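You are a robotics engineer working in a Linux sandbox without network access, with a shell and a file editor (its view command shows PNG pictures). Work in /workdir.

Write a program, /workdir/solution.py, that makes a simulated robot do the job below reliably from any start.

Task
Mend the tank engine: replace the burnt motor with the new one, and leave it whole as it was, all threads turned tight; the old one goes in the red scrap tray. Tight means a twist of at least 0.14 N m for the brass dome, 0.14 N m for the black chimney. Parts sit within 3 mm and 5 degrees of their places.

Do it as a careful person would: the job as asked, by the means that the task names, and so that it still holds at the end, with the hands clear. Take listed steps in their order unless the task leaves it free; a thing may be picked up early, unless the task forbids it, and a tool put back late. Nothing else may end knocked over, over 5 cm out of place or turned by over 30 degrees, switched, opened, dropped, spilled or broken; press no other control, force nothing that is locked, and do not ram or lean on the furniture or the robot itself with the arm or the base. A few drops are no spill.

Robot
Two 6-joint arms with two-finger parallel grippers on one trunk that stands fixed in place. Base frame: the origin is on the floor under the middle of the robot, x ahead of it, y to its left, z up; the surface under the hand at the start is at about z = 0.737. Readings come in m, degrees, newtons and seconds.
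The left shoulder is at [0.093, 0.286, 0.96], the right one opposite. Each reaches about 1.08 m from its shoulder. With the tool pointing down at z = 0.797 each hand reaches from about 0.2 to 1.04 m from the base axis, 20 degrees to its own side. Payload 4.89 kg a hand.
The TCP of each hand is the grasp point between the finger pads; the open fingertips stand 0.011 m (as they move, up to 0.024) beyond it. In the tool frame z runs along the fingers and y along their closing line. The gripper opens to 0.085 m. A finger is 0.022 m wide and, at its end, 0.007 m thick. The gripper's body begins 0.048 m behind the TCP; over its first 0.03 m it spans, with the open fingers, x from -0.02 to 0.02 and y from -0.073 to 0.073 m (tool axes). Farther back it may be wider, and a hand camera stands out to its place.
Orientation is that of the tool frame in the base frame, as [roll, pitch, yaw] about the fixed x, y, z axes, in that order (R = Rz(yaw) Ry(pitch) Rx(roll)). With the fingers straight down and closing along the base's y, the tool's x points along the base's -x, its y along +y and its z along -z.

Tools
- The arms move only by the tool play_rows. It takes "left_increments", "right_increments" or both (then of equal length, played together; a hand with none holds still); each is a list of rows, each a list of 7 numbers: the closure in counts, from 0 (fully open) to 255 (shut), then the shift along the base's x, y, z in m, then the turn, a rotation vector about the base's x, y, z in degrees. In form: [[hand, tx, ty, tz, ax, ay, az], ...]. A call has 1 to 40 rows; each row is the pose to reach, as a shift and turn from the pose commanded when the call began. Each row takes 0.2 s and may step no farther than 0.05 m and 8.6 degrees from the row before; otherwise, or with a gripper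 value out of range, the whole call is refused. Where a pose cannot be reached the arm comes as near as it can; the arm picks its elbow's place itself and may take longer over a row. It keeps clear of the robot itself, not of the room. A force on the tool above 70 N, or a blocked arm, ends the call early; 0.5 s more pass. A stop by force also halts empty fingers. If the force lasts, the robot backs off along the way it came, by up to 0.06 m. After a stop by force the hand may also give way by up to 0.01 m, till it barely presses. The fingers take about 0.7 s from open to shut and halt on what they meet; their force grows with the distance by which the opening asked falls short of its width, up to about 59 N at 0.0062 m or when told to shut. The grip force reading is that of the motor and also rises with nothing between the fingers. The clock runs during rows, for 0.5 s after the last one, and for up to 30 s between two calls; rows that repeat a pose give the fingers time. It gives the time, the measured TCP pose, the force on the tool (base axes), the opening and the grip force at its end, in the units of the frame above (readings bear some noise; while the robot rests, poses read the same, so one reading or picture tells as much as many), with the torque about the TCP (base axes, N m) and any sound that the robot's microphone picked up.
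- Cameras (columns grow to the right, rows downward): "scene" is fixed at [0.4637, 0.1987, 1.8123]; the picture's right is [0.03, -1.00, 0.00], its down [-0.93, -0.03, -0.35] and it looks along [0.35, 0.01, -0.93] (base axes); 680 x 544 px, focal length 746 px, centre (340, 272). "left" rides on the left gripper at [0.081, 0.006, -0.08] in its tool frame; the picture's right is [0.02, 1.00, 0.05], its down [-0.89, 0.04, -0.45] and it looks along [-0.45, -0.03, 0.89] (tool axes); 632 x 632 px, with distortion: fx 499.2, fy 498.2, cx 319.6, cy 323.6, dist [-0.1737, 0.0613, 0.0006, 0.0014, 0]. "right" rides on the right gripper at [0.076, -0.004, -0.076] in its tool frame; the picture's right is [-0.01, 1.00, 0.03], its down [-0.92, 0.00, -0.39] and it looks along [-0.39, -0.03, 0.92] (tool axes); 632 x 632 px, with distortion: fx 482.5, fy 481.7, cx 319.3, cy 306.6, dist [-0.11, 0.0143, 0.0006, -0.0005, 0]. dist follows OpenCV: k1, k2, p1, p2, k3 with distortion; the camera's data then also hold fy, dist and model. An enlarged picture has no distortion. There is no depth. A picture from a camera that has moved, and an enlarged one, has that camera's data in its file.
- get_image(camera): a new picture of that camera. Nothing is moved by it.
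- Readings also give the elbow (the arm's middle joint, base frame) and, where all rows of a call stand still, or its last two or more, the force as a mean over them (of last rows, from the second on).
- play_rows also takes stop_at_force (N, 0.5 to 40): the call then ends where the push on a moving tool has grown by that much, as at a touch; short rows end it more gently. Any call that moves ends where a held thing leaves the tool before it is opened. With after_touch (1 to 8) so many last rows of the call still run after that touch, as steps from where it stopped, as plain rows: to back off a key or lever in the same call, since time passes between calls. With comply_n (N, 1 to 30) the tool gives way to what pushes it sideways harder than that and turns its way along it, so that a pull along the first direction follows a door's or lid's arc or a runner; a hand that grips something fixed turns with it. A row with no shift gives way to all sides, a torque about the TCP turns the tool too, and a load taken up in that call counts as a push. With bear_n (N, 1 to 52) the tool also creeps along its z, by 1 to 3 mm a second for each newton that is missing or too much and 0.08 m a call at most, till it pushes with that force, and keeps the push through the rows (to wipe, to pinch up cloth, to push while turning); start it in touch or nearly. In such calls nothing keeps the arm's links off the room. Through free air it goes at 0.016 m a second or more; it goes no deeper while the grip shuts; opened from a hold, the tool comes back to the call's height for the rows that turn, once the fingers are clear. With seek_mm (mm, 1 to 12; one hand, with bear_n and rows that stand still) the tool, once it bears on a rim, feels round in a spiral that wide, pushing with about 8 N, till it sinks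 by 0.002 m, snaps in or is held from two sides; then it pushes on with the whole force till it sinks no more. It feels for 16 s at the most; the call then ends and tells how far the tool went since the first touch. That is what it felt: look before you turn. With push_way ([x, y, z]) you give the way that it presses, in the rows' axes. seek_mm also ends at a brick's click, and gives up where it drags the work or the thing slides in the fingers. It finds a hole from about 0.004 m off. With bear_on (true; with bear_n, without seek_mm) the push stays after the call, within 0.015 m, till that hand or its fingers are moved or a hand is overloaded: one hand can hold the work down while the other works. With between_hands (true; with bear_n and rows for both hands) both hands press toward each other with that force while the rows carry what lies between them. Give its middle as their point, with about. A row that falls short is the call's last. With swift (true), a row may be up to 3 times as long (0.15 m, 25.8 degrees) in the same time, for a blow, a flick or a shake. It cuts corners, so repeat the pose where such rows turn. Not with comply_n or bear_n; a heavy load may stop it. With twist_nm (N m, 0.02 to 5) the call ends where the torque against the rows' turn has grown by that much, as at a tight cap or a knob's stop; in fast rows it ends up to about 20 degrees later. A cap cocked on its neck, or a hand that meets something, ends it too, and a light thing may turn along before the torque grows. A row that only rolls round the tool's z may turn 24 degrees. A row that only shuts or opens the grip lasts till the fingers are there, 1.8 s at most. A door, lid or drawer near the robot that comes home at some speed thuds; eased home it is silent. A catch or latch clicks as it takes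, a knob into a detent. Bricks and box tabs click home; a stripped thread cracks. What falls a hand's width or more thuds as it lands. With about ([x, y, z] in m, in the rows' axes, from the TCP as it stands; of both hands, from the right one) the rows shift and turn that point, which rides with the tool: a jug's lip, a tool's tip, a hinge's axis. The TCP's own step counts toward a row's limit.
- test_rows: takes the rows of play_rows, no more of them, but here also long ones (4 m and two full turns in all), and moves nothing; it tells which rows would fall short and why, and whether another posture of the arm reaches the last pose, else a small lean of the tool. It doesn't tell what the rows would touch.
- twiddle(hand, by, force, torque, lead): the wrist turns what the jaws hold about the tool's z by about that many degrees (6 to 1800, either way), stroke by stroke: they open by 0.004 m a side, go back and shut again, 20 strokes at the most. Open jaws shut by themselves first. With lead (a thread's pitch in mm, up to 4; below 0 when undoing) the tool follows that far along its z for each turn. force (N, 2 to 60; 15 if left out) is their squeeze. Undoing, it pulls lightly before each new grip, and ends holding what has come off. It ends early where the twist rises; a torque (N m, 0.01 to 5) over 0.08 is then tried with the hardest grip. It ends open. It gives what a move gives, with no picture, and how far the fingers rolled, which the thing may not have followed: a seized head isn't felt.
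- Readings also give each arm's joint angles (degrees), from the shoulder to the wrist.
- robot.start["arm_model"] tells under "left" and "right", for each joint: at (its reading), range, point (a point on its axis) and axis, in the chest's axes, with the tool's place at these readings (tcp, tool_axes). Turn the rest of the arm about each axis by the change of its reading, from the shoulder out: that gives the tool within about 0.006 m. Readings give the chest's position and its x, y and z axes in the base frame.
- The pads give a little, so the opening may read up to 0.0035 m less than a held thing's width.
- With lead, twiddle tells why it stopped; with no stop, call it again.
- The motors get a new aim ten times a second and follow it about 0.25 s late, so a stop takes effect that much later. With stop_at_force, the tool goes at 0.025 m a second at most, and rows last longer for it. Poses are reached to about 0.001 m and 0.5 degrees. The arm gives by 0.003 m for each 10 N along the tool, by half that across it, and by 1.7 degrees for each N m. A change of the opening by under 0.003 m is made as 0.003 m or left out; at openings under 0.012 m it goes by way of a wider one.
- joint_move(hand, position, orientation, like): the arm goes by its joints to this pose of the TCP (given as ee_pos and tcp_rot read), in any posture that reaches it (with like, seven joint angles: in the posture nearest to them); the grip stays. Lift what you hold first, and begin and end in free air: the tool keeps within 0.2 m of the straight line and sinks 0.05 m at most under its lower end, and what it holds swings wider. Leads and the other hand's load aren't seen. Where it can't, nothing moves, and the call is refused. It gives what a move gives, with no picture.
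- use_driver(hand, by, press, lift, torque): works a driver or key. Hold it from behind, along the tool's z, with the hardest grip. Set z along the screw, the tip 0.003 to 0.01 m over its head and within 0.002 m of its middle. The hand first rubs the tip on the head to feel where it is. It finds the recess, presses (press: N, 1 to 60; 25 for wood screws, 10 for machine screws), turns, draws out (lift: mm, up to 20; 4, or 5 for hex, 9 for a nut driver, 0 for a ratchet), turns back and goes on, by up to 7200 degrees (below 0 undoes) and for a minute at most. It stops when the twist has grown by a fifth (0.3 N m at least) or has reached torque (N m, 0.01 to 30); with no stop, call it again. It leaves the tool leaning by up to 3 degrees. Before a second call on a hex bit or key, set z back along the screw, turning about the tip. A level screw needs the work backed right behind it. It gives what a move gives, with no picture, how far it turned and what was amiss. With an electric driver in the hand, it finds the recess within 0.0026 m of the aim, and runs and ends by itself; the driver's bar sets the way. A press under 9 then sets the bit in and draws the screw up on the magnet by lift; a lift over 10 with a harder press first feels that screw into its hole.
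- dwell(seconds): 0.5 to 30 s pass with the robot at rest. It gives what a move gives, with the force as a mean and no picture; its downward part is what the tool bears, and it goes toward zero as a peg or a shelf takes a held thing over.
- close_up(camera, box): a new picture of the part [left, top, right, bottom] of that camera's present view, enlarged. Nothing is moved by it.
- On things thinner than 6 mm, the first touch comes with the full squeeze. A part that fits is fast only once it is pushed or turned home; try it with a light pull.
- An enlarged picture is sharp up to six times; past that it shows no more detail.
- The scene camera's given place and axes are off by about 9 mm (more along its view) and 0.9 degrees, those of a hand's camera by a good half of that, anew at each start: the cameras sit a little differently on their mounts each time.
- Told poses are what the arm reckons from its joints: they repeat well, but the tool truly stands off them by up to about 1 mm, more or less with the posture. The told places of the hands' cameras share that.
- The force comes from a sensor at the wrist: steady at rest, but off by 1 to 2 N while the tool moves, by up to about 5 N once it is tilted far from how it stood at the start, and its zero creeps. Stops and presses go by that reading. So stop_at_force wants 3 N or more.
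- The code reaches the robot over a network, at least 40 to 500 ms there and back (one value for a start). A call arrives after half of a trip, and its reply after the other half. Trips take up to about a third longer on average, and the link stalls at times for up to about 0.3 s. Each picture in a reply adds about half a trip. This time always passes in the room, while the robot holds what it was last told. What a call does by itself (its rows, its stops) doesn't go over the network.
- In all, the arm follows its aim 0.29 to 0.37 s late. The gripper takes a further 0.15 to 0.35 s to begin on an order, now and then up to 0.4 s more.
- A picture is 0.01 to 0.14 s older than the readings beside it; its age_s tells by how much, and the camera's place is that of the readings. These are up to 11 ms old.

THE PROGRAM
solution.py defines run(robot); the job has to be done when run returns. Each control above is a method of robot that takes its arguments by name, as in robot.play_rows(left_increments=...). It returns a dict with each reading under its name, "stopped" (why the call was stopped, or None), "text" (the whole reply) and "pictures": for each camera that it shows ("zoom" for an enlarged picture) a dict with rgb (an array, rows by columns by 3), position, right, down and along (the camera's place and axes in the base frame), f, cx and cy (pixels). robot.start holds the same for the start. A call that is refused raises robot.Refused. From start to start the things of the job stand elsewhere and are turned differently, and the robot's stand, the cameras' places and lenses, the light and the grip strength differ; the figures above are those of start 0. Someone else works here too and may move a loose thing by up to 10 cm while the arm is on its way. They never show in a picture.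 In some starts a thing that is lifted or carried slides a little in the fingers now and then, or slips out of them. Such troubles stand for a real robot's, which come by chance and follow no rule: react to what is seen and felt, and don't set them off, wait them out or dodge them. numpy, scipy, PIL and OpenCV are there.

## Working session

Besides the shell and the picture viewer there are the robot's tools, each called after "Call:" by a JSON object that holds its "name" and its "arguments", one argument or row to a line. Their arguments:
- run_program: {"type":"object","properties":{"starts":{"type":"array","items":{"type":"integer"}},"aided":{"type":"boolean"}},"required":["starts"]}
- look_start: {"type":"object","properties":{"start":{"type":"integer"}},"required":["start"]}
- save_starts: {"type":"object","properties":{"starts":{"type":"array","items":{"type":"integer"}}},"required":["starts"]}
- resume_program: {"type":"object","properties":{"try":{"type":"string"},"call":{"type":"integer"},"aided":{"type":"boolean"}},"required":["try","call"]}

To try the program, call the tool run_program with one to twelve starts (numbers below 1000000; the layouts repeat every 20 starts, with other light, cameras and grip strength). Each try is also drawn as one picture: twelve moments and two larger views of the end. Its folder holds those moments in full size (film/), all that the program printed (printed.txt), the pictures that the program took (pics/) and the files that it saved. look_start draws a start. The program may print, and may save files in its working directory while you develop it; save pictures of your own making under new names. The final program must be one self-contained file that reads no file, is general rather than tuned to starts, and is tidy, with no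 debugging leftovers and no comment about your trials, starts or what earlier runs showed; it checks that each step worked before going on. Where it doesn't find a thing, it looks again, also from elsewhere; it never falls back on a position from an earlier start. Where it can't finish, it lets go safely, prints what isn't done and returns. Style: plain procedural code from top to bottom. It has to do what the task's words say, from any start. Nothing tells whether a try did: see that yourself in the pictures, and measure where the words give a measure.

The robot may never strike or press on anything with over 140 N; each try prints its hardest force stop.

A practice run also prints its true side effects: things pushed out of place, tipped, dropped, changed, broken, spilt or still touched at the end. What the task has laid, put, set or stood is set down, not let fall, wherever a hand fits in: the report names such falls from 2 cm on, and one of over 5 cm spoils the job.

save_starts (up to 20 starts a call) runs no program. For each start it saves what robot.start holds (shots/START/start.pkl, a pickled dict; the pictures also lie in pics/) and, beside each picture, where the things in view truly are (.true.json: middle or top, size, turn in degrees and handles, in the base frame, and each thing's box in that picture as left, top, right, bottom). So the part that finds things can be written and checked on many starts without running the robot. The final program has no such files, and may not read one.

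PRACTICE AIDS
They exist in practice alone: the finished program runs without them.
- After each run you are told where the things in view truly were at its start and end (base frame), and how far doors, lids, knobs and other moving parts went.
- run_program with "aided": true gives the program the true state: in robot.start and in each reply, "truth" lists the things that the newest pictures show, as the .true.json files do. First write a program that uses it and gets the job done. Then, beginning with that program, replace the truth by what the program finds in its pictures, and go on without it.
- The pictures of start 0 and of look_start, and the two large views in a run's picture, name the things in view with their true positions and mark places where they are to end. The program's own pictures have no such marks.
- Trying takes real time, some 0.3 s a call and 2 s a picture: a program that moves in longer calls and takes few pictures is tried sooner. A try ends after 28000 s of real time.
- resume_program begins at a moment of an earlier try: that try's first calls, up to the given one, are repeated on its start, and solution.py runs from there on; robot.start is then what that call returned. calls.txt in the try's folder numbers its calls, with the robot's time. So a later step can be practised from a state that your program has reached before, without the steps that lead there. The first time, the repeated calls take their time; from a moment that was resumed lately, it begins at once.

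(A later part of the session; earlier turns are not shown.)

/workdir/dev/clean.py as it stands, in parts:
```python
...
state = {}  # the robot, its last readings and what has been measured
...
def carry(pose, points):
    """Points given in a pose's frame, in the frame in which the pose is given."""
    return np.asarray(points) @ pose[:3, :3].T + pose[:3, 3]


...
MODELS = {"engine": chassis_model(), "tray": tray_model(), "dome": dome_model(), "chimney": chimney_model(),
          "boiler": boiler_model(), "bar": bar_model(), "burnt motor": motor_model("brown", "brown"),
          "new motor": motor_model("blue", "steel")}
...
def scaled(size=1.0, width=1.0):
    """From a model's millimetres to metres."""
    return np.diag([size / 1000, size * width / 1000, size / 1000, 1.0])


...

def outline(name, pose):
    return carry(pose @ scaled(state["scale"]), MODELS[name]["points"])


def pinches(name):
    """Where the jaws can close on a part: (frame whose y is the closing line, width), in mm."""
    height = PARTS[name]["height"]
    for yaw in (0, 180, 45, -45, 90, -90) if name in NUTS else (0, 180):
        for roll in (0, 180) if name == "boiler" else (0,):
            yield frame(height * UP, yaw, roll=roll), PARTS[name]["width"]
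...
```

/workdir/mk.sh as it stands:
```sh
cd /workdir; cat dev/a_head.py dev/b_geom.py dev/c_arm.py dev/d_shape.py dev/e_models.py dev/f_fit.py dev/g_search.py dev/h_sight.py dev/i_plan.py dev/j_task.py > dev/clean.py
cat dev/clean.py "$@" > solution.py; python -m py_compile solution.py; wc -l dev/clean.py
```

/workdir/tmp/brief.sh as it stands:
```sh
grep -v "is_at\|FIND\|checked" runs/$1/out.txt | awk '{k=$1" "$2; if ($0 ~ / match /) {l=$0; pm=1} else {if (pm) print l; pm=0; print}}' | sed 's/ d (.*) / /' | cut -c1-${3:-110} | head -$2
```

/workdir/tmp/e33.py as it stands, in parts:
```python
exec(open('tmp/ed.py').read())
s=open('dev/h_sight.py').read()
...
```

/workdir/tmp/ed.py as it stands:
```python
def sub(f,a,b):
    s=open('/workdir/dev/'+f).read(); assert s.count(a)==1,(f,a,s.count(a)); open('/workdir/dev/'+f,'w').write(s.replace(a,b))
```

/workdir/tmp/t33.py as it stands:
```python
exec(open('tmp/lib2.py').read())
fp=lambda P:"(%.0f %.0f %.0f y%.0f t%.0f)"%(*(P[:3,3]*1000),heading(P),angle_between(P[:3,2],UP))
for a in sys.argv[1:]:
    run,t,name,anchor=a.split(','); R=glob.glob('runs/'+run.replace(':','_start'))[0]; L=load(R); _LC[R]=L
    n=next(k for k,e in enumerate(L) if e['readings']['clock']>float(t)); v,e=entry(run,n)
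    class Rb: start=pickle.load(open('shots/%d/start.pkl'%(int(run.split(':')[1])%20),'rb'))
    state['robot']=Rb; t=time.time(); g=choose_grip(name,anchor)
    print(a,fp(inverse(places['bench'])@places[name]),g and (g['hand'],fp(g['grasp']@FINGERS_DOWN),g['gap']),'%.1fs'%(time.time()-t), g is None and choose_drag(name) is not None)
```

View /workdir/runs/028_start127/film.png

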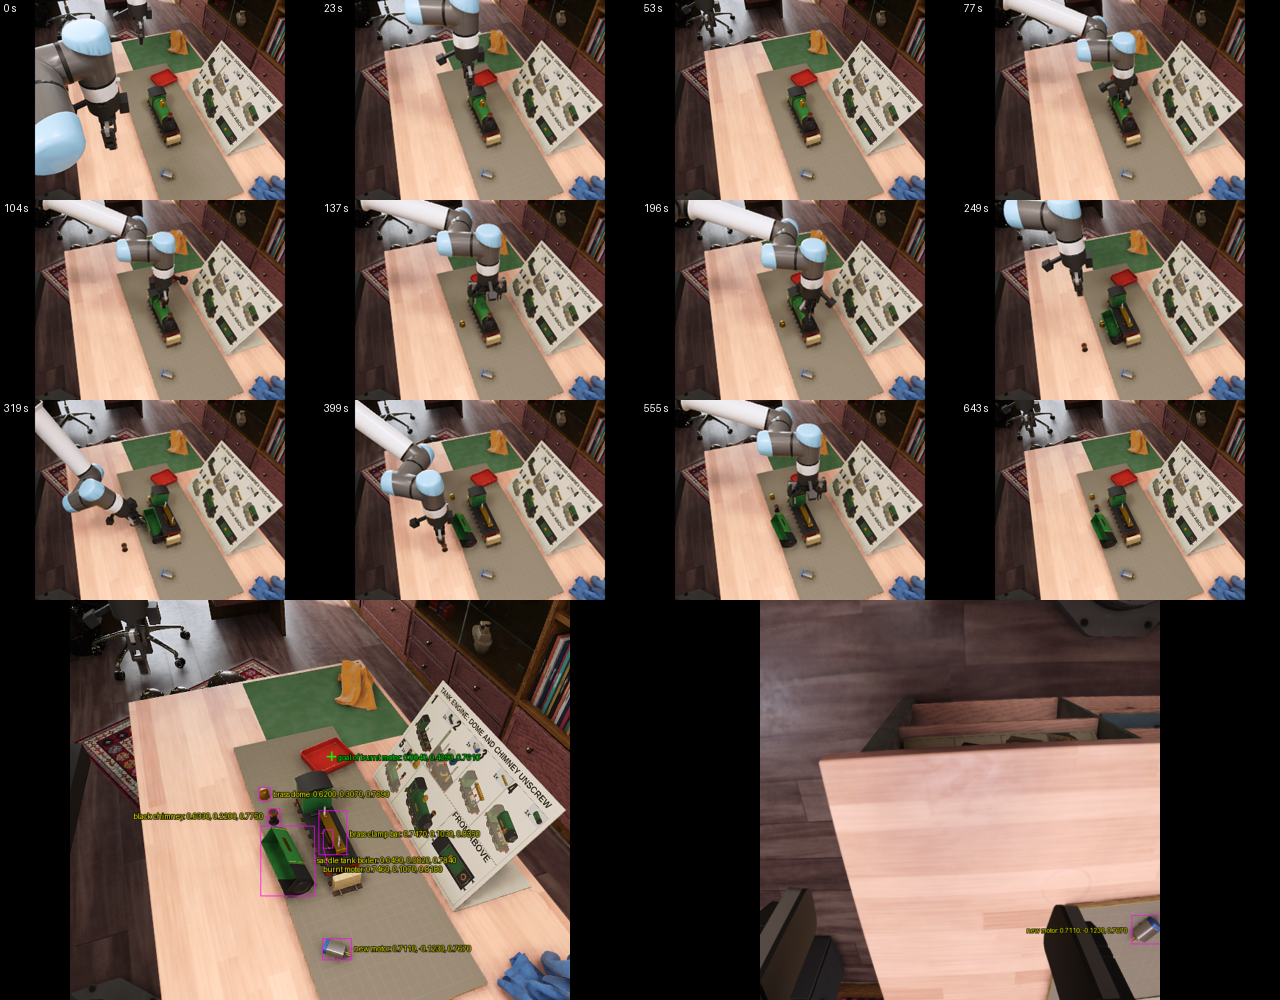

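```bash
cd /workdir && sh tmp/brief.sh 028_start127 400 200 | tail -n +76 | head -50; python tmp/t43.py 028:127,425,boiler,bench 2>&1 | cut -c1-260
```

```text
 442.7 Error make_room boiler
 446.7     v62 boiler match 0.97 (630.6 68.6 796.1 | yaw -76.6 tilt 124.6) 
 446.7 Error rival boiler 0.43 0.97
 446.7   FOUND boiler (16.0 -119.5 -9.9 | yaw 4.9 tilt 124.6)
 465.9 Error no grip
 465.9 Error make_room boiler
 469.8     v67 boiler match 0.97 (630.5 68.7 796.0 | yaw -76.6 tilt 124.5) 
 469.8 Error rival boiler 0.43 0.97
 469.8   FOUND boiler (15.8 -119.6 -10.1 | yaw 4.9 tilt 124.5)
 489.5 Error no grip
 489.5 Error make_room boiler
 493.3     v72 boiler match 0.98 (630.5 68.7 796.0 | yaw -76.6 tilt 124.5) 
 493.3 Error rival boiler 0.44 0.98
 493.3   FOUND boiler (15.9 -119.5 -10.0 | yaw 4.9 tilt 124.5)
 512.2 Error no grip
 512.2 Error make_room boiler
 516.3     v77 boiler match 0.98 (630.7 68.7 796.0 | yaw -76.6 tilt 124.5) 
 516.3 Error rival boiler 0.43 0.98
 516.3   FOUND boiler (15.9 -119.4 -10.0 | yaw 4.9 tilt 124.5)
 535.5 Error no grip
 535.5 Error make_room boiler
 539.5     v82 boiler match 0.98 (630.7 68.6 795.9 | yaw -76.6 tilt 124.5) 
 539.5 Error rival boiler 0.43 0.98
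 539.5   FOUND boiler (16.0 -119.5 -10.1 | yaw 4.9 tilt 124.5)
 558.4 Error no grip
 558.4 Error make_room boiler
 562.3     v87 boiler match 0.97 (630.8 68.7 795.9 | yaw -76.6 tilt 124.5) 
 562.3 Error rival boiler 0.43 0.97
 562.3   FOUND boiler (15.9 -119.3 -10.1 | yaw 4.9 tilt 124.5)
 581.5 Error no grip
 581.5 Error make_room boiler
 585.4     v92 boiler match 0.97 (630.6 68.7 796.0 | yaw -76.6 tilt 124.5) 
 585.4 Error rival boiler 0.42 0.97
 585.4   FOUND boiler (15.9 -119.5 -10.0 | yaw 4.9 tilt 124.5)
 604.9 Error no grip
 604.9 Error make_room boiler
 608.8     v97 boiler match 0.97 (630.5 68.6 795.8 | yaw -76.6 tilt 124.6) 
 608.8 Error rival boiler 0.44 0.97
 608.8   FOUND boiler (16.0 -119.6 -10.2 | yaw 4.9 tilt 124.6)
 628.1 Error no grip
 628.1 Error make_room boiler
 632.1     v102 boiler match 0.97 (630.5 68.7 795.6 | yaw -76.6 tilt 124.5) 
 632.1 Error rival boiler 0.42 0.97
 632.1   FOUND boiler (15.9 -119.6 -10.4 | yaw 4.9 tilt 124.5)
 642.9 END cpu 128 views 103 calls 184
028:127,425,boiler,bench (16 -119 -10 y5 t125) None 0.1s False
0.04 0.0 -90.0 [False, False, False]
   right 0 [True, True, True, True] [] [] True
   right 180 [True, True, True, True] [] [] True
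0.04 20.0 -90.0 [False, False, False]
   right 0 [True, True, True, True] [] [] True
   right 180 [True, True, True, True] [] [] True
0.04 40.0 -90.0 [False, False, False]
   right 0 [True, True, True, True] [] [] True
   right 180 [True, True, True, True] [] [] True
0.08 0.0 -90.0 [False, True, True]
   right 0 [True, True, True, True] [] [] True
   right 180 [True, True, True, True] [] [] True
0.08 20.0 -90.0 [False, True, True]
   right 0 [True, True, True, True] [] [] True
   right 180 [True, True, True, True] [] [] True
0.08 40.0 -90.0 [False, True, True]
   right 0 [True, True, True, True] [] [] True
   right 180 [True, True, True, True] [] [] True
```

```bash
cd /workdir && cat dev/a_head.py dev/h_sight.py
```

```text
"""Mend the tank engine: open it up, swap the burnt motor for the new one, close it again.

Lengths are in metres and angles in degrees. A pose is a 4 x 4 matrix. A part's own frame has
its origin in the middle of its underside, x toward the engine's front and z up. The engine's
origin is on its deck, between the two studs. The "bench" is the level frame in which the engine was
first measured: the board, the table and the leaflet are described in it, and parts wait there.
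"""
from itertools import product

import cv2
import numpy as np
from scipy.spatial import ConvexHull
from scipy.spatial.transform import Rotation

HANDS = ("left", "right")
UP = np.array([0.0, 0.0, 1.0])
FINGERS_DOWN = np.diag([1.0, -1.0, -1.0, 1.0])
FULL_OPENING = 0.085
WRIST_LIMIT = 170.0
JOINTS = [0, 1, 3, 4, 5, 6]
TABLE_HEIGHT = 0.737  # only roughly known: it sets where the search for the engine begins
STUD, CRADLE = 42.0, 2.0  # mm from the engine's origin, along it: to either stud, and to the motor's cradle
THREAD_PITCH = 0.0007
SQUEEZE = 0.009  # by how much the opening asked falls short of a part's width
TIGHT = 0.14  # N m

# A grip's leeway: how much wider than the part the fingers open, the margin round the hand (mm),
# the degrees to spare in the joints, and how far below the part the hand may seem to be.
ROOMY = {"gap": 0.02, "margin": 4, "spare": 11, "depth": 0.002}
CRAMPED = {"gap": 0.008, "margin": 1, "spare": 4, "depth": 0.004}
UNDER_WAY = {"margin": -1, "spare": 2, "depth": 0.015}

# How far a thing may be from a guess: sideways, in height, in tilt, in yaw, in size and in width.
CLOSE = (0.003, 0.001, 0.3, 2, 0, 0)
LEVEL = (0.005, 0.008, 0.3, 6, 0, 0)
ROUGH = (0.009, 0.008, 5, 6, 0, 0)
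UNSIZED = (0.012, 0.004, 0.5, 5, 0.03, 0.02)

# The share of a thing's edges that a picture has to show for it to count as seen.
GOOD_MATCH = {"engine": 0.67, "tray": 0.74, "dome": 0.62, "chimney": 0.62, "boiler": 0.63, "bar": 0.78,
              "burnt motor": 0.75, "new motor": 0.7}
JOINT_MATCH = 0.5  # the same for one pose that has to suit pictures from several sides

state = {}  # the robot, its last readings and what has been measured
places = {}  # the pose of each thing that has been found
held = {}  # the grip on the part that is in a hand, if there is one


# ---------------------------------------------------------------- the cameras

def camera_pose(picture):
    axes = Rotation.from_matrix(np.transpose([picture["right"], picture["down"], picture["along"]]))
    return moved(frame(picture["position"]), turn=axes.as_rotvec(degrees=True))


def view_of(picture, camera):
    view = {"fy": picture["f"], "dist": np.zeros(5), **picture, "pose": camera_pose(picture), "screens": [],
            "smooth": cv2.GaussianBlur(picture["rgb"].astype(np.float32), (0, 0), 0.8)}
    if camera in HANDS:
        view["tool"] = view["pose"] @ inverse(state["told mount"][camera])
        view["pose"] = view["tool"] @ state["mount"][camera]
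        view["opening"] = 1000 * float(reading(camera, "gripper_width"))
        view["screens"] = [(fingers_model(view["opening"]), inverse(state["mount"][camera]) @ scaled())]
    return view


def look(camera):
    return view_of(state["robot"].get_image(camera=camera)["pictures"][camera], camera)


def look_closely(hand, point, radius):
    lens = view_of(state["robot"].start["pictures"][hand], hand)
    seen = carry(inverse(tool(hand) @ state["mount"][hand]), [point])
    size = np.array(lens["rgb"].shape[1::-1])
    half = int(np.clip(radius * lens["f"] / seen[0, 2], size.min() / 12, size.min() / 2))
    x, y = map(int, np.clip(pixels(lens, seen)[0], half, size - half))
    reply = state["robot"].close_up(camera=hand, box=[x - half, y - half, x + half, y + half])
    return view_of(reply["pictures"]["zoom"], hand)


def calibrate(hand):
    """Find how a hand's camera truly sits on it, from pictures of its own finger pads."""
    views = []
    for _ in range(3):
        for opening in (0.02, 0.06):
            set_jaws(hand, opening)
            views.append(look(hand))
        results = []
        for depth in (0, -0.014, 0.014):
            mount = state["told mount"][hand] @ frame([0, 0, depth])
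            items = [(view, pads_model(view["opening"]),
                      lambda n: inverse(mount @ nudged(np.eye(4), n)) @ scaled(), []) for view in views]
            numbers, shares = fit(items, [0.005, 0.005, 0.012, 0.5, 0.5, 0.5], 0.012)
            results.append((np.mean(shares), mount @ nudged(np.eye(4), numbers)))
        share, state["mount"][hand] = max(results, key=lambda result: result[0])
        if share > 0.72:
            return
        glide(hand, moved(tool(hand), [-0.05, 0, 0], 40 * UP))
    raise RuntimeError("the %s camera does not show the fingers clearly" % hand)


# ---------------------------------------------------------------- keeping track of things

def seat(name):
    """A part's place in the engine's frame."""
    return frame(carry(scaled(state["scale"]), PARTS[name]["seat"]), -90 if name in NUTS else 0)


def off_seat(name, pose):
    return inverse(places["engine"] @ seat(name)) @ pose


def on_engine(name, pose):
    return length(off_seat(name, pose)[:2, 3]) < 0.012 and off_seat(name, pose)[2, 2] > 0.95


def fitted_parts():
    return [name for name in PARTS if name in places and name != held.get("name") and on_engine(name, places[name])]


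def model_of(name):
    """A thing's model; the engine's takes in the parts that are on it."""
    if name != "engine":
        return MODELS[name]
    parts = fitted_parts() if name in places else ["boiler", *NUTS]
    return assembly((MODELS[name], np.eye(4)), *[(MODELS[part], frame(PARTS[part]["seat"])) for part in parts])


def places_with(name, pose):
    """All places as they are with one thing at this pose; the engine takes its parts along."""
    riders = fitted_parts() if name == "engine" else []
    return {**places, **{part: pose @ inverse(places[name]) @ places[part] for part in riders}, name: pose}


def in_the_way(name, pose):
    """The (model, pose) pairs that may hide a thing that has this pose."""
    return [(MODELS[thing], place) for thing, place in places_with(name, pose).items()
            if thing not in (name, "bench", "tray")]


def is_clear(points, margin, *without):
    """Whether the points keep a margin (mm, sideways) from all known things but these."""
    margin = np.array([margin, margin, 0.5])
    for name in set(places) - set(without):
        local = carry(inverse(places[name] @ scaled(state["scale"])), points)
        boxes = KEEP_OUT if name == "bench" else MODELS[name]["boxes"]
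        if np.all((local > boxes[:, :1] - margin) & (local < boxes[:, 1:] + margin), axis=2).any():
            return False
    return True


def bulk(name, pose):
    """Points that fill a thing's bounding box."""
    return carry(pose @ scaled(state["scale"]), MODELS[name]["bulk"])


def could_rest(name, pose):
    """Whether a loose part could be at this pose: outside other things, and neither sunk nor afloat."""
    if name not in PARTS or name == held.get("name") or on_engine(name, pose):
        return True
    local = bulk(name, inverse(places["engine"]) @ pose)
    borne = -0.08 < local[:, 2].min() < -0.035 or np.all(np.abs(local.mean(0)[:2] + [0.01, 0]) < [0.075, 0.03])
    return borne and is_clear([bulk(name, pose).mean(0)], 5, name, "tray")


def best_match(view, name, starts):
    """The pose at which a thing matches a view best, sought from (pose, slack) pairs; and that match."""
    sized = name != "tray" and "engine" in places
    model = MODELS[name] if sized else model_of(name)
    exposed = 0 if name in ("engine", held.get("name")) else 0.55
    best_pose, best = None, 0.0
    for start, slack in starts:
        pose, _, match = refine([view], model, start, slack if sized else UNSIZED, in_the_way(name, start), exposed)
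        if match > best + (0.15 if name == "engine" else 0.03) and could_rest(name, pose):
            best_pose, best = pose, match
    return best_pose, best


def match_near(view, name, guesses):
    """The best pose and match of a thing near these guesses. A held part may have swung in the jaws."""
    starts = [(guess, CLOSE) for guess in guesses[:1]] + [(guess, LEVEL) for guess in guesses]
    starts += [(moved(guess, shift), LEVEL) for guess in guesses[:1] for shift in ring(0.004, 0, count=4)[1:]]
    starts += [(guess, ROUGH) for guess in guesses]
    starts += [(view["tool"] @ frame(pitch=swing) @ inverse(held["grasp"]), ROUGH)
               for swing in (-10, 10, -20, 20, -30, 30) if name == held.get("name")]
    return best_match(view, name, starts)


def sight(view, name, guesses, rivals=()):
    """Note where a thing is in a view, if it is near a guess; tell whether it is.

    Rivals are guesses that have it on another face. Their outlines can be much the same, so they
    have to match clearly better.
    """
    pose, match = match_near(view, name, guesses)
    if rivals:
        rival_pose, rival_match = match_near(view, name, rivals)
        if rival_match > match + 0.12:
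            pose, match = rival_pose, rival_match
    if match < GOOD_MATCH[name]:
        return False
    if name == "bar" and pose[:3, 0] @ places[name][:3, 0] < 0:
        pose = pose @ frame(yaw=180)  # its ends look alike, so it is taken to have turned the least
    if name == held.get("name"):
        held["grasp"] = inverse(pose) @ view["tool"]
    places.update(places_with(name, pose))
    return True


def rolled_over(name, pose):
    """A part's pose after a quarter turn about its length: upright, if it lay on its side."""
    middle = frame(bulk(name, np.eye(4)).mean(0))
    poses = [pose @ middle @ frame(roll=roll) @ inverse(middle) for roll in (90, -90)]
    return max(poses, key=lambda rolled: rolled[2, 2])


def inspect(hand, name):
    """Look at a thing from where the hand is; tell whether it is there.

    A boiler in the hand can hide the engine, which then keeps the place measured just before.
    """
    large, fitted = name in ("engine", "tray", *LONG_PARTS), name in fitted_parts()
    view = look(hand) if large or fitted else None
    if fitted:
        sight(view, "engine", [places["engine"]])
    if not large:
        view = look_closely(hand, carry(places[name], 0.014 * UP), 0.042)
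    rivals = [rolled_over(name, places[name])] if name in MOTORS and not held else []
    return sight(view, name, [places[name]], rivals) or (name, held.get("name")) == ("engine", "boiler")


def rests(name):
    """The ways in which a thing may rest, the usual one first: attitudes, and a height from the deck."""
    yaws = np.arange(0, 180 if name in ("bar", "tray") else 360, 7.5)
    upright = [frame(yaw=180)] if name in NUTS else [frame(yaw=yaw) for yaw in yaws]
    if name not in PARTS:
        return [(upright, 0 if name == "engine" else -0.055)]
    if name == "boiler":
        return [([frame(yaw=yaw, roll=roll) for roll in rolls for yaw in yaws], -0.055)
                for rolls in BOILER_FACES] + [(upright, 0)]
    if name in NUTS:
        fallen = [frame(yaw=yaw, roll=93) for yaw in yaws] + [frame(roll=180)]
    else:
        fallen = [frame(yaw=yaw, roll=90) for yaw in yaws]
    return [(upright, -0.055), (fallen, -0.055), (upright, 0), (fallen, 0)]


def candidates(view, name, spot, radius, attitudes, height):
    """Where near a spot a view seems to show a thing, leaving out the drawings on the leaflet."""
    if "bench" not in places:
        return search(view, model_of(name), attitudes, np.r_[spot, TABLE_HEIGHT + 0.063], radius)
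    poses = search(view, model_of(name), attitudes, np.r_[spot, places["bench"][2, 3] + height], radius)
    return [pose for pose in poses
            if -0.38 < (inverse(places["bench"]) @ pose)[1, 3] < 0.2 and could_rest(name, pose)]


def clusters(poses, radius):
    """The poses in groups that lie together, in the order given."""
    groups = []
    while poses:
        near = [length((pose - poses[0])[:2, 3]) < radius for pose in poses]
        groups.append([pose for pose, is_near in zip(poses, near) if is_near])
        poses = [pose for pose, is_near in zip(poses, near) if not is_near]
    return groups


def spots_to_search(name, near):
    """Where a thing was last, where the scene camera seems to show it, then all over the table."""
    yield from near
    for hand in HANDS:
        retire(hand)
    for group in clusters(candidates(look("scene"), name, (0.72, 0), 0.6, *rests(name)[0]), 0.1)[:3]:
        yield group[0][:2, 3]
    table = grid((0.8, 0.55), np.linspace(-0.56, 0.56, 5), [0])[:, :2]
    yield from sorted(table, key=lambda spot: length(spot - [*near, (0.8, 0)][0]))


def likely_poses(view, name, spot):
    """Poses at which a thing matches a view: its last one, over its seat, or at rest near a spot."""
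    guesses = [places[name]] if name in places else []
    if guesses and name in PARTS:
        way = np.linspace(0, PARTS[name]["way"][-1], 6) / 1000
        guesses += [places["engine"] @ moved(seat(name), shift) for shift in way]
    starts = [(guess, slack) for guess in guesses for slack in (LEVEL, ROUGH)]
    for rest in rests(name):
        guesses = candidates(view, name, spot, 0.22, *rest)
        starts += [(guess, LEVEL) for guess in guesses[:6]] + [(guess, ROUGH) for guess in guesses[:2]]
    matches = [best_match(view, name, [start]) for start in starts]
    return [pose for pose, match in sorted(matches, key=lambda pair: -pair[1]) if match > 0.45]


def find(name, *near):
    """Search for a thing from above until a hand's camera shows it clearly."""
    for spot in spots_to_search(name, near):
        hand = nearest_hand(spot)
        travel(hand, aloft(hand, hand_down([max(spot[0] - 0.06, 0.36), spot[1], TABLE_HEIGHT + 0.315], 180)))
        if hand != held.get("hand"):
            set_jaws(hand, FULL_OPENING)
        view = look(hand)
        for group in clusters(likely_poses(view, name, spot), 0.045)[:3]:
            if name in PARTS:
                middle = bulk(name, group[0]).mean(0)
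                view = look_closely(hand, middle, 0.11 if name in LONG_PARTS else 0.05)
                group += [frame(middle, 180) @ frame(-middle) @ group[0], rolled_over(name, group[0])]
            if sight(view, name, [pose for pose in group if pose[2, 2] > 0.9],
                     [pose for pose in group if pose[2, 2] <= 0.9]):
                return
    raise RuntimeError("the %s was not found" % name)


def views_around(pose):
    """Views of the engine from its side, from behind and from the front."""
    hand, views = nearest_hand(pose[:2, 3]), []
    state["opening"][hand] = FULL_OPENING
    for yaw in (-170, -10, -90):
        travel(hand, aloft(hand, hand_down(pose[:3, 3], heading(pose) + yaw)))
        views.append(look(hand))
    return views[::-1]


def survey_engine():
    """Find the engine and measure its size and height."""
    for _ in range(3):
        find("engine")
        guess = places.pop("engine")
        slack = (0.012, 0.012, 0.5, 3, 0.03, 0)
        pose, state["scale"], match = refine(views_around(guess), model_of("engine"), guess, slack)
        if match > JOINT_MATCH:
            places.update({name: pose @ seat(name) for name in PARTS if name != "new motor"})
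            places.update(engine=pose, bench=frame(pose[:3, 3], heading(pose)))
            state["safe height"] = pose[2, 3] + 0.135
            return
        state["scale"] = 1.0
    raise RuntimeError("the engine could not be measured")


def check_engine():
    """Measure anew how the engine stands, since a twist or a push can rock it on its rails."""
    guess, slack = places["engine"], (0.004, 0.003, 2, 2, 0, 0)
    pose, _, match = refine(views_around(guess), MODELS["engine"], guess, slack, in_the_way("engine", guess))
    if match > JOINT_MATCH:
        places.update(places_with("engine", pose))
        state["twisted"] = False
    else:
        find("engine", guess[:2, 3])
```

```bash
cd /workdir && python - <<'EOF'
exec(open('tmp/ed.py').read())
sub('i_plan.py','''def outline(name, pose):
    return carry(pose @ scaled(state["scale"]), MODELS[name]["points"])


''','')
sub('h_sight.py','''def bulk(name, pose):
    """Points that fill a thing's bounding box."""
    return carry(pose @ scaled(state["scale"]), MODELS[name]["bulk"])
''','''def outline(name, pose):
    return carry(pose @ scaled(state["scale"]), MODELS[name]["points"])


def bulk(name, pose):
    """Points that fill a thing's bounding box, none of them lower than the thing itself."""
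    points = carry(pose @ scaled(state["scale"]), MODELS[name]["bulk"])
    return np.maximum(points, [-np.inf, -np.inf, outline(name, pose)[:, 2].min()])
''')
EOF
sh mk.sh; grep -n "bulk(" dev/clean.py; python tmp/t43.py 028:127,425,boiler,bench 2>&1 | cut -c1-200 | head -3; cat tmp/mkres.py dev/z_resume.py; grep -n " 42[0-9]\.\| 44[0-9]\." runs/028_start127/calls.txt | head
```

```text
1525 dev/clean.py
840:def bulk(name, pose):
850:    local = bulk(name, inverse(places["engine"]) @ pose)
852:    return borne and is_clear([bulk(name, pose).mean(0)], 5, name, "tray")
901:    middle = frame(bulk(name, np.eye(4)).mean(0))
991:                middle = bulk(name, group[0]).mean(0)
1123:                if is_clear(bulk(name, places["bench"] @ pose), 35, name):
1176:    top = np.r_[bulk(name, pose).mean(0)[:2], outline(name, pose)[:, 2].max()]
1180:        if all(is_clear(bulk(name, stage), margin, name) for stage, margin in zip(stages[1:], (0, 0, 32))):
028:127,425,boiler,bench (16 -119 -10 y5 t125) None 0.1s True
0.04 0.0 -90.0 [True, True, True]
   right 0 [True, True, True, True] [] [] True
# python tmp/mkres.py run:start time step_index  -> dev/z_resume.py
import sys,pickle,glob,base64
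R=glob.glob('runs/'+sys.argv[1].replace(':','_start'))[0]; L=pickle.load(open(R+'/log.pkl','rb'))
e=next(e for e in L if e['readings']['clock']>=float(sys.argv[2]))
open('dev/z_resume.py','w').write('''
import base64
_S, _P = pickle.loads(base64.b64decode(%r))
def _run(robot):
    state.update(_S, robot=robot, readings=robot.start); places.update(_P)
    for h in HANDS:
        if h not in robot.start["pictures"]: robot.start["pictures"][h] = robot.get_image(camera=h)["pictures"][h]
    robot.start.setdefault("arm_model", %r)
    play("left", [row("left")])
    try: bring(*STEPS[%d]); print("brought")
    except RuntimeError as t: print(t)
    clear_hands()
'''%(base64.b64encode(pickle.dumps((e['state'],e['places']))),pickle.load(open('shots/%d/start.pkl'%(int(sys.argv[1].split(':')[1])%20),'rb'))['arm_model'],int(sys.argv[3])))
print(e['readings']['clock'])

import base64
_S, _P = pickle.loads(base64.b64decode(b'gASVwwkAAAAAAAB9lCiMB29wZW5pbmeUfZQojARsZWZ0lIwWbnVtcHkuX2NvcmUubXVsdGlhcnJheZSMBnNjYWxhcpSTlIwFbnVtcHmUjAVkdHlwZZSTlIwCZjiUiYiHlFKUKEsDjAE8lE5OTkr/////Sv////9LAHSUYkMInEIs48bmpj+UhpRSlIwFcmlnaHSURz+1wo9cKPXDdYwFc2NhbGWUaAZoDEMIT+WcVEFH7z+UhpRSlIwLc2FmZSBoZWlnaHSUaAZoDEMIOH8HRggP7j+UhpRSlIwFdGlnaHSUj5SMB3R3aXN0ZWSUiYwKdG9sZCBtb3VudJR9lChoA2gEjAxfcmVjb25zdHJ1Y3SUk5RoB4wHbmRhcnJheZSTlEsAhZRDAWKUh5RSlChLAUsESwSGlGgJjAJmOJSJiIeUUpQoSwNoDU5OTkr/////Sv////9LAHSUYolDgDotHHWXO4M/HKhVzTc37b9vRgJplhrav7j8HVKOmbM/q+8sSZr67z/HIjI7+Xl3vy01mv12WaI/gG2jAbwFUr9vlRBZJ/Ohv4Bire2yG9q/FdFKbtkx7T+QmrWsqUi0vwAAAAAAAAAAAAAAAAAAAAAAAAAAAAAAAAAAAAAAAPA/lHSUYmgSaCFoI0sAhZRoJYeUUpQoSwFLBEsEhpRoK4lDgNFJjc4ZyrE/6vhQCrIG7L+U98xpOpHev6Rns+pztbU/lNFcuhXp7z9MRoo+jf6yP/T6In5yfoI/ACV1ApoIa79bJg+pbzCcP+D2E8Oehd6/rs/PBt0c7D8ATYQNT6+0vwAAAAAAAAAAAAAAAAAAAAAAAAAAAAAAAAAAAAAAAPA/lHSUYnWMBW1vdW50lH2UKGgDaCFoI0sAhZRoJYeUUpQoSwFLBEsEhpRoK4lDgPiYYdZzWoM/wEMwvQU+7b/5MeTjBPzZvz7uNYe4F7U/7phb7aT37z8C+gCjiwyDv5p0yoyUn6Y/aAQQAwKWXj868543cpumv+5HT0gT/Nm/+CKlrao17T/sOYG93fmyvwAAAAAAAAAAAAAAAAAAAAAAAAAAAAAAAAAAAAAAAPA/lHSUYmgSaCFoI0sAhZRoJYeUUpQoSwFLBEsEhpRoK4lDgKgqCMNtSLU/P6jgVysD7L/M9YdaZnrev2/SJN2AFbU/caTQsUng7z8e+r/tkzG2P4/DqiSpxo0/zsCZnbaNWz83qgrlWT6dP6B34ej/b96/sdZvwnMi7D8PYF6nMDO2vwAAAAAAAAAAAAAAAAAAAAAAAAAAAAAAAAAAAAAAAPA/lHSUYnV1fZQojARkb21llGghaCNLAIWUaCWHlFKUKEsBSwRLBIaUaCuJQ4BlwNG/ZPDvvxOgag+nla+/xo3zZjHMUL/gy53VsQznP54xluzpla8/ncfEN2Hw779sR4oB0LhgvyynNZ7VQtK/GepTV61nTb9UGrZKTDVhvzLNWIf6/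+8/hzGOPVcw6D8AAAAAAAAAAAAAAAAAAAAAAAAAAAAAAAAAAAAAAADwP5R0lGKMB2NoaW1uZXmUaCFoI0sAhZRoJYeUUpQoSwFLBEsEhpRoK4lDgBdiwPcx8e+/d9/SkizDrr/bU8WyRUpSv5HMwq9Fquc/x9PysivDrj8bfNtGM/Hvv52S/tnI1A0/60q9KJVkrD8XaTnoJlBSvxNUuZCIjeW+BSaasP7/7z9x7nLQADHoPwAAAAAAAAAAAAAAAAAAAAAAAAAAAAAAAAAAAAAAAPA/lHSUYowGYm9pbGVylGghaCNLAIWUaCWHlFKUKEsBSwRLBIaUaCuJQ4BCW8enOqSrvw1Cg0wJ9O8/obUP/Cl+YL86jFRHkHfjPxmdnRUM9O+//7294oWkq7+5MYXYp6JRv93SwPNse8G/92Yg2vdjU78nGqfURfxfP3Mx8Ij6/+8/IaA61uq95z8AAAAAAAAAAAAAAAAAAAAAAAAAAAAAAAAAAAAAAADwP5R0lGKMA2JhcpRoIWgjSwCFlGglh5RSlChLAUsESwSGlGgriUOA16Qkp666s79JHxoqZeHvP2mULCez86M/C/IMZu216D9pM1dHhOfvv2R0ThHmqLO/cgtQhAI8gb9sOCt382W9v2Ybt30MFXa/zyjgn3A5pL+B+WfCfPnvPwqM8tEPLeg/AAAAAAAAAAAAAAAAAAAAAAAAAAAAAAAAAAAAAAAA8D+UdJRijAtidXJudCBtb3RvcpRoIWgjSwCFlGglh5RSlChLAUsESwSGlGgriUOAxYn4coeSr7+RUl6XYPDvPzTIHieFGGe/IHBG4VPF7D8YWTZiZPDvv0BeUX1Ak6+/8bVjTp1WX7+dkr6MJDC8PyWouc5IEGG//nVQFuYVZj9ZLz3U8//vPxmCBd72T+g/AAAAAAAAAAAAAAAAAAAAAAAAAAAAAAAAAAAAAAAA8D+UdJRijAZlbmdpbmWUaCFoI0sAhZRoJYeUUpQoSwFLBEsEhpRoK4lDgLx+sWQ+E6u/SndEQYn07z/xfcwpFAlFP4j9PQs2JOo/DwLtXon077/NP2TkMROrvwT1ACrKI0O/ExfIn35rxL+08j9jKgBCv81U0mGmBEa/ZlTLNf//7z9aofljjb7pPwAAAAAAAAAAAAAAAAAAAAAAAAAAAAAAAAAAAAAAAPA/lHSUYowFYmVuY2iUaCFoI0sAhZRoJYeUUpQoSwFLBEsEhpRoK4lDgDAtBKc2tK2/yGJ8uTPy7z8AAAAAAAAAAEsUM5B1Jeo/yGJ8uTPy778wLQSnNrStvwAAAAAAAACAGxVngddgxL8AAAAAAAAAgAAAAAAAAAAAAAAAAAAA8D/mxujAHL3pPwAAAAAAAAAAAAAAAAAAAAAAAAAAAAAAAAAAAAAAAPA/lHSUYowEdHJheZRoIWgjSwCFlGglh5RSlChLAUsESwSGlGgriUOA9wmkrIDi7T+stviSuOHWv2v4CgBiNGW/ESw45zHO7D8UyNB0uOHWP14savOH4u0/NQafFjUJQL9smotvmJK9Pxtb4RGDPGU/mHc+caSyPr9uPiq5+P/vPxU3lFeXG+g/AAAAAAAAAAAAAAAAAAAAAAAAAAAAAAAAAAAAAAAA8D+UdJRijAluZXcgbW90b3KUaCFoI0sAhZRoJYeUUpQoSwFLBEsEhpRoK4lDgEX8yDJav6e/BO3Xgwb37z/8WrLZP3F5Pz79a7i0Ieo/v5VHPBv3778e+D0guMKnv/Z/yMc5nnA/tIa5oIm0xL8KHnEX1MdxP2qXuhrcpHi/yY0ySMb/7z/yb0BwSMLpPwAAAAAAAAAAAAAAAAAAAAAAAAAAAAAAAAAAAAAAAPA/lHSUYnWGlC4='))
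def _run(robot):
    state.update(_S, robot=robot, readings=robot.start); places.update(_P)
    for h in HANDS:
        if h not in robot.start["pictures"]: robot.start["pictures"][h] = robot.get_image(camera=h)["pictures"][h]
    robot.start.setdefault("arm_model", {'left': {'at': [7.56, 14.06, 0.01, 82.5, 96.56, 90.03, 7.57], 'range': [[-170.0, 170.0], [-95.0, 112.0], [0.0, 0.0], [2.0, 164.0], [-66.0, 273.0], [-170.0, 170.0], [-175.0, 175.0]], 'point': [[0.06, 0.42, 0.0], [0.0419, 0.2832, 0.0], [0.0419, 0.2832, 0.0], [0.1615, 0.3995, 0.4123], [0.5475, 0.3483, 0.3675], [0.5308, 0.2224, 0.3675], [0.6299, 0.2093, 0.2675]], 'axis': [[0.0, 0.0, -1.0], [0.1315, 0.9913, 0.0], [0.0, 0.0, 0.0], [0.1315, 0.9913, 0.0], [-0.1315, -0.9913, 0.0], [0.9913, -0.1315, -0.0001], [0.0, -0.0005, 1.0]], 'slides': [False, False, False, False, False, False, False], 'tcp': [0.6299, 0.2093, 0.1254], 'tool_axes': [[-1.0, -0.0002, 0.0], [-0.0002, 1.0, 0.0005], [0.0, 0.0005, -1.0]]}, 'right': {'at': [-9.79, 14.33, 0.0, 84.79, 99.11, 89.99, -9.76], 'range': [[-170.0, 170.0], [-95.0, 112.0], [0.0, 0.0], [2.0, 164.0], [-66.0, 273.0], [-170.0, 170.0], [-175.0, 175.0]], 'point': [[0.06, -0.42, 0.0], [0.0835, -0.284, 0.0], [0.0835, -0.284, 0.0], [0.1649, -0.431, 0.4118], [0.5463, -0.4968, 0.3496], [0.5679, -0.3716, 0.3496], [0.6664, -0.3886, 0.2496]], 'axis': [[0.0, 0.0, 1.0], [0.17, 0.9855, 0.0], [0.0, 0.0, 0.0], [0.17, 0.9855, 0.0], [-0.17, -0.9855, 0.0], [-0.9855, 0.17, 0.0002], [-0.0002, 0.0002, -1.0]], 'slides': [False, False, False, False, False, False, False], 'tcp': [0.6664, -0.3886, 0.1075], 'tool_axes': [[-1.0, 0.0005, 0.0002], [0.0005, 1.0, 0.0002], [-0.0002, 0.0002, -1.0]]}})
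    play("left", [row("left")])
    try: bring(*STEPS[6]); print("brought")
    except RuntimeError as t: print(t)
    clear_hands()
193:193 421.6 s play_rows
194:194 423.9 s play_rows
195:195 424.1 s get_image
201:201 442.7 s play_rows
202:202 442.9 s get_image
203:203 445.6 s play_rows
204:204 446.7 s play_rows
205:205 446.9 s get_image
```

```bash
cd /workdir && sed -n 195,202p runs/028_start127/calls.txt; python tmp/mkres.py 028:127 442 2 && sh mk.sh dev/z_log.py dev/z_resume.py
```

```text
195 424.1 s get_image
196 430.2 s close_up
197 434.0 s play_rows
198 434.2 s get_image
199 439.4 s play_rows
200 439.6 s get_image
201 442.7 s play_rows
202 442.9 s get_image
442.7
1525 dev/clean.py
```

Call:
{"name": "resume_program", "arguments": {
  "try": "028_start127",
  "call": 201
}}

```text
start 127: the program ran to its end; ended at 714 s after 121 calls; force stops 0; side effects: none; picture: runs/029_start127/film.png
truly, at the start (base frame, m): new motor middle [0.711, -0.123, 0.767], turned 150.0 degrees; saddle tank boiler middle [0.745, 0.11, 0.834], turned -81.0 degrees; brass dome middle [0.74, 0.144, 0.874], turned -139.0 degrees; black chimney middle [0.753, 0.06, 0.879], turned -81.0 degrees; engine scrap top [0.804, 0.409, 0.761], turned -159.0 degrees; red scrap tray middle [0.804, 0.409, 0.768], turned -159.0 degrees; tank engine chassis middle [0.741, 0.136, 0.823], turned -81.0 degrees; engine project board middle [0.761, 0.139, 0.773], turned -81.0 degrees
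truly, at the end (base frame, m): new motor middle [0.711, -0.123, 0.767], turned 150.0 degrees; brass clamp bar middle [0.747, 0.103, 0.835], turned -82.0 degrees; saddle tank boiler middle [0.526, 0.086, 0.77], turned -81.0 degrees; brass dome middle [0.62, 0.307, 0.769], turned -30.0 degrees; black chimney middle [0.633, 0.22, 0.775], turned -14.0 degrees; burnt motor middle [0.746, 0.107, 0.818], turned -82.0 degrees; engine scrap top [0.804, 0.409, 0.761], turned -159.0 degrees
brought
```

```bash
cd /workdir && sh tmp/brief.sh 029_start127 80 150; cp dev/clean.py dev/clean_v8.py; sh mk.sh; python tmp/lint.py; cmp solution.py dev/clean.py && echo plain
```

```text
 444.3 BRING ('boiler', 'bench')
 444.3 Error no grip
 444.3 Error make_room boiler
 447.2     v0 boiler match 0.99 (630.1 68.6 797.4 | yaw -76.6 tilt 124.8) 
 457.7 Error dragged boiler [-0.04  -0.006 -0.   ]
 462.2     v2 boiler match 0.78 (613.5 65.8 783.0 | yaw -76.6 tilt 96.9) 
 462.2 Error rival boiler 0.61 0.78
 462.2   FOUND boiler (16.2 -136.8 -23.0 | yaw 4.9 tilt 96.9)
 480.6 Error no grip
 480.6 Error make_room boiler
 484.1     v6 boiler match 0.84 (613.1 65.5 784.4 | yaw -76.7 tilt 96.9) 
 494.7 Error dragged boiler [-0.04  -0.006 -0.   ]
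 498.8     v8 boiler match 0.79 (595.9 47.2 771.5 | yaw -98.5 tilt 108.7) 
 498.8 Error rival boiler 0.65 0.79
 498.8   FOUND boiler (32.1 -157.0 -34.5 | yaw -17.0 tilt 108.7)
 516.8   grip left (0.0 12.6 29.2 | yaw 0.0 tilt 62.0) 0.008
 528.5     v14 boiler match 0.77 (572.1 51.2 741.7 | yaw -98.2 tilt 1.7) 
 528.5 Error rival boiler 0.77 0.83
 528.5   FOUND boiler (24.6 -180.0 -64.3 | yaw -16.6 tilt 1.7)
 528.5   take False
 546.4   grip left (0.0 0.0 38.4 | yaw 0.0 tilt 0.0) 0.02
 556.6     v20 boiler match 0.77 (575.1 50.2 743.2 | yaw -98.4 tilt 9.2) 
 556.6 Error rival boiler 0.77 0.88
 556.6   FOUND boiler (26.0 -177.1 -62.9 | yaw -16.8 tilt 9.2)
 575.7   take True
 583.0   lower down (-10.3 -220.6 -64.6 | yaw -0.0 tilt 0.0) True short 3.8
 592.3     v23 boiler match 0.91 (536.6 81.2 792.7 | yaw -80.5 tilt 178.6) 
 592.3 Error rival boiler 0.48 0.91
 592.3   FOUND boiler (-10.4 -210.6 -13.3 | yaw 1.0 tilt 178.6)
 611.3   grip left (7.9 -0.0 13.3 | yaw 0.0 tilt 145.0) 0.02
 617.5     v27 boiler match 0.85 (534.8 82.2 795.5 | yaw -80.6 tilt 179.3) 
 626.8   take True
 638.5   lower down (-10.3 -220.6 21.4 | yaw -0.0 tilt 90.0) True short 0.6
 641.7     v28 boiler match 0.84 (527.0 76.7 827.4 | yaw -75.2 tilt 89.8) 
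 654.0   grip left (7.9 0.0 35.9 | yaw 0.0 tilt 35.0) 0.02
 678.5     v37 boiler match 0.80 (527.0 76.1 826.8 | yaw -90.5 tilt 89.9) 
 678.5   FOUND boiler (-6.7 -220.9 20.7 | yaw -9.0 tilt 89.9)
 696.2   take True
 704.7   lower down (-10.3 -220.6 -64.6 | yaw -0.0 tilt 0.0) True short 2.0
 708.9     v38 boiler match 0.94 (526.5 78.7 742.3 | yaw -81.5 tilt 0.2) 
 713.6 END cpu 47 views 39 calls 80
1525 dev/clean.py
unused top: {'run'}
clear_hands unused set() undefined {'trouble'} shadows set()
run unused set() undefined {'trouble'} shadows set()
['mount', 'opening', 'readings', 'robot', 'safe height', 'scale', 'tight', 'told mount', 'twisted'] ['height', 'seat', 'way', 'width']
plain
```

View /workdir/runs/029_start127/film.png

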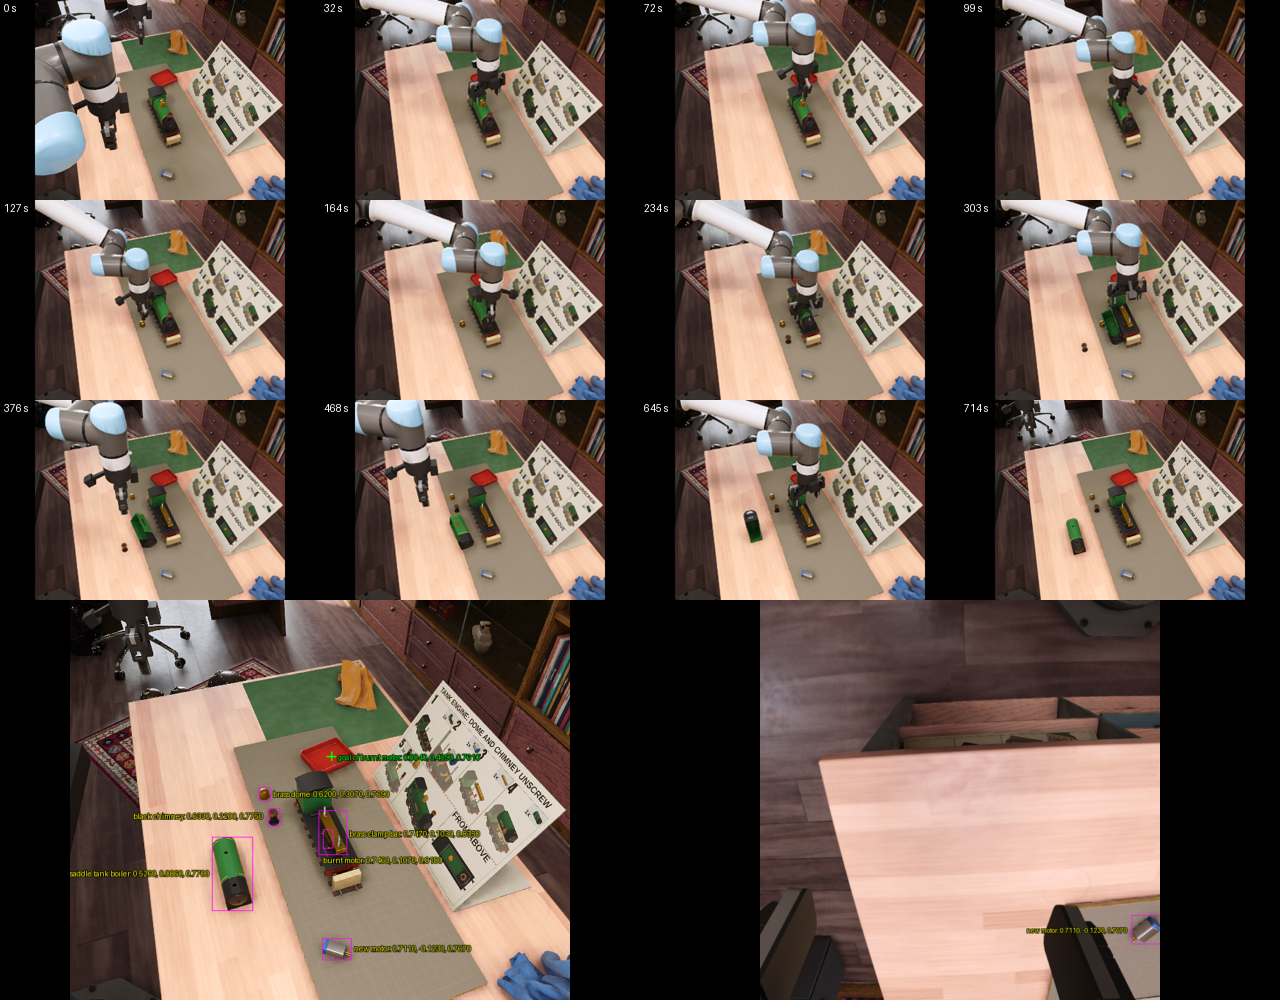

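```bash
cd /workdir && cmp solution.py dev/clean.py && echo plain && ls runs | tail -3
```

```text
plain
028_start130
028_start132
029_start127
```

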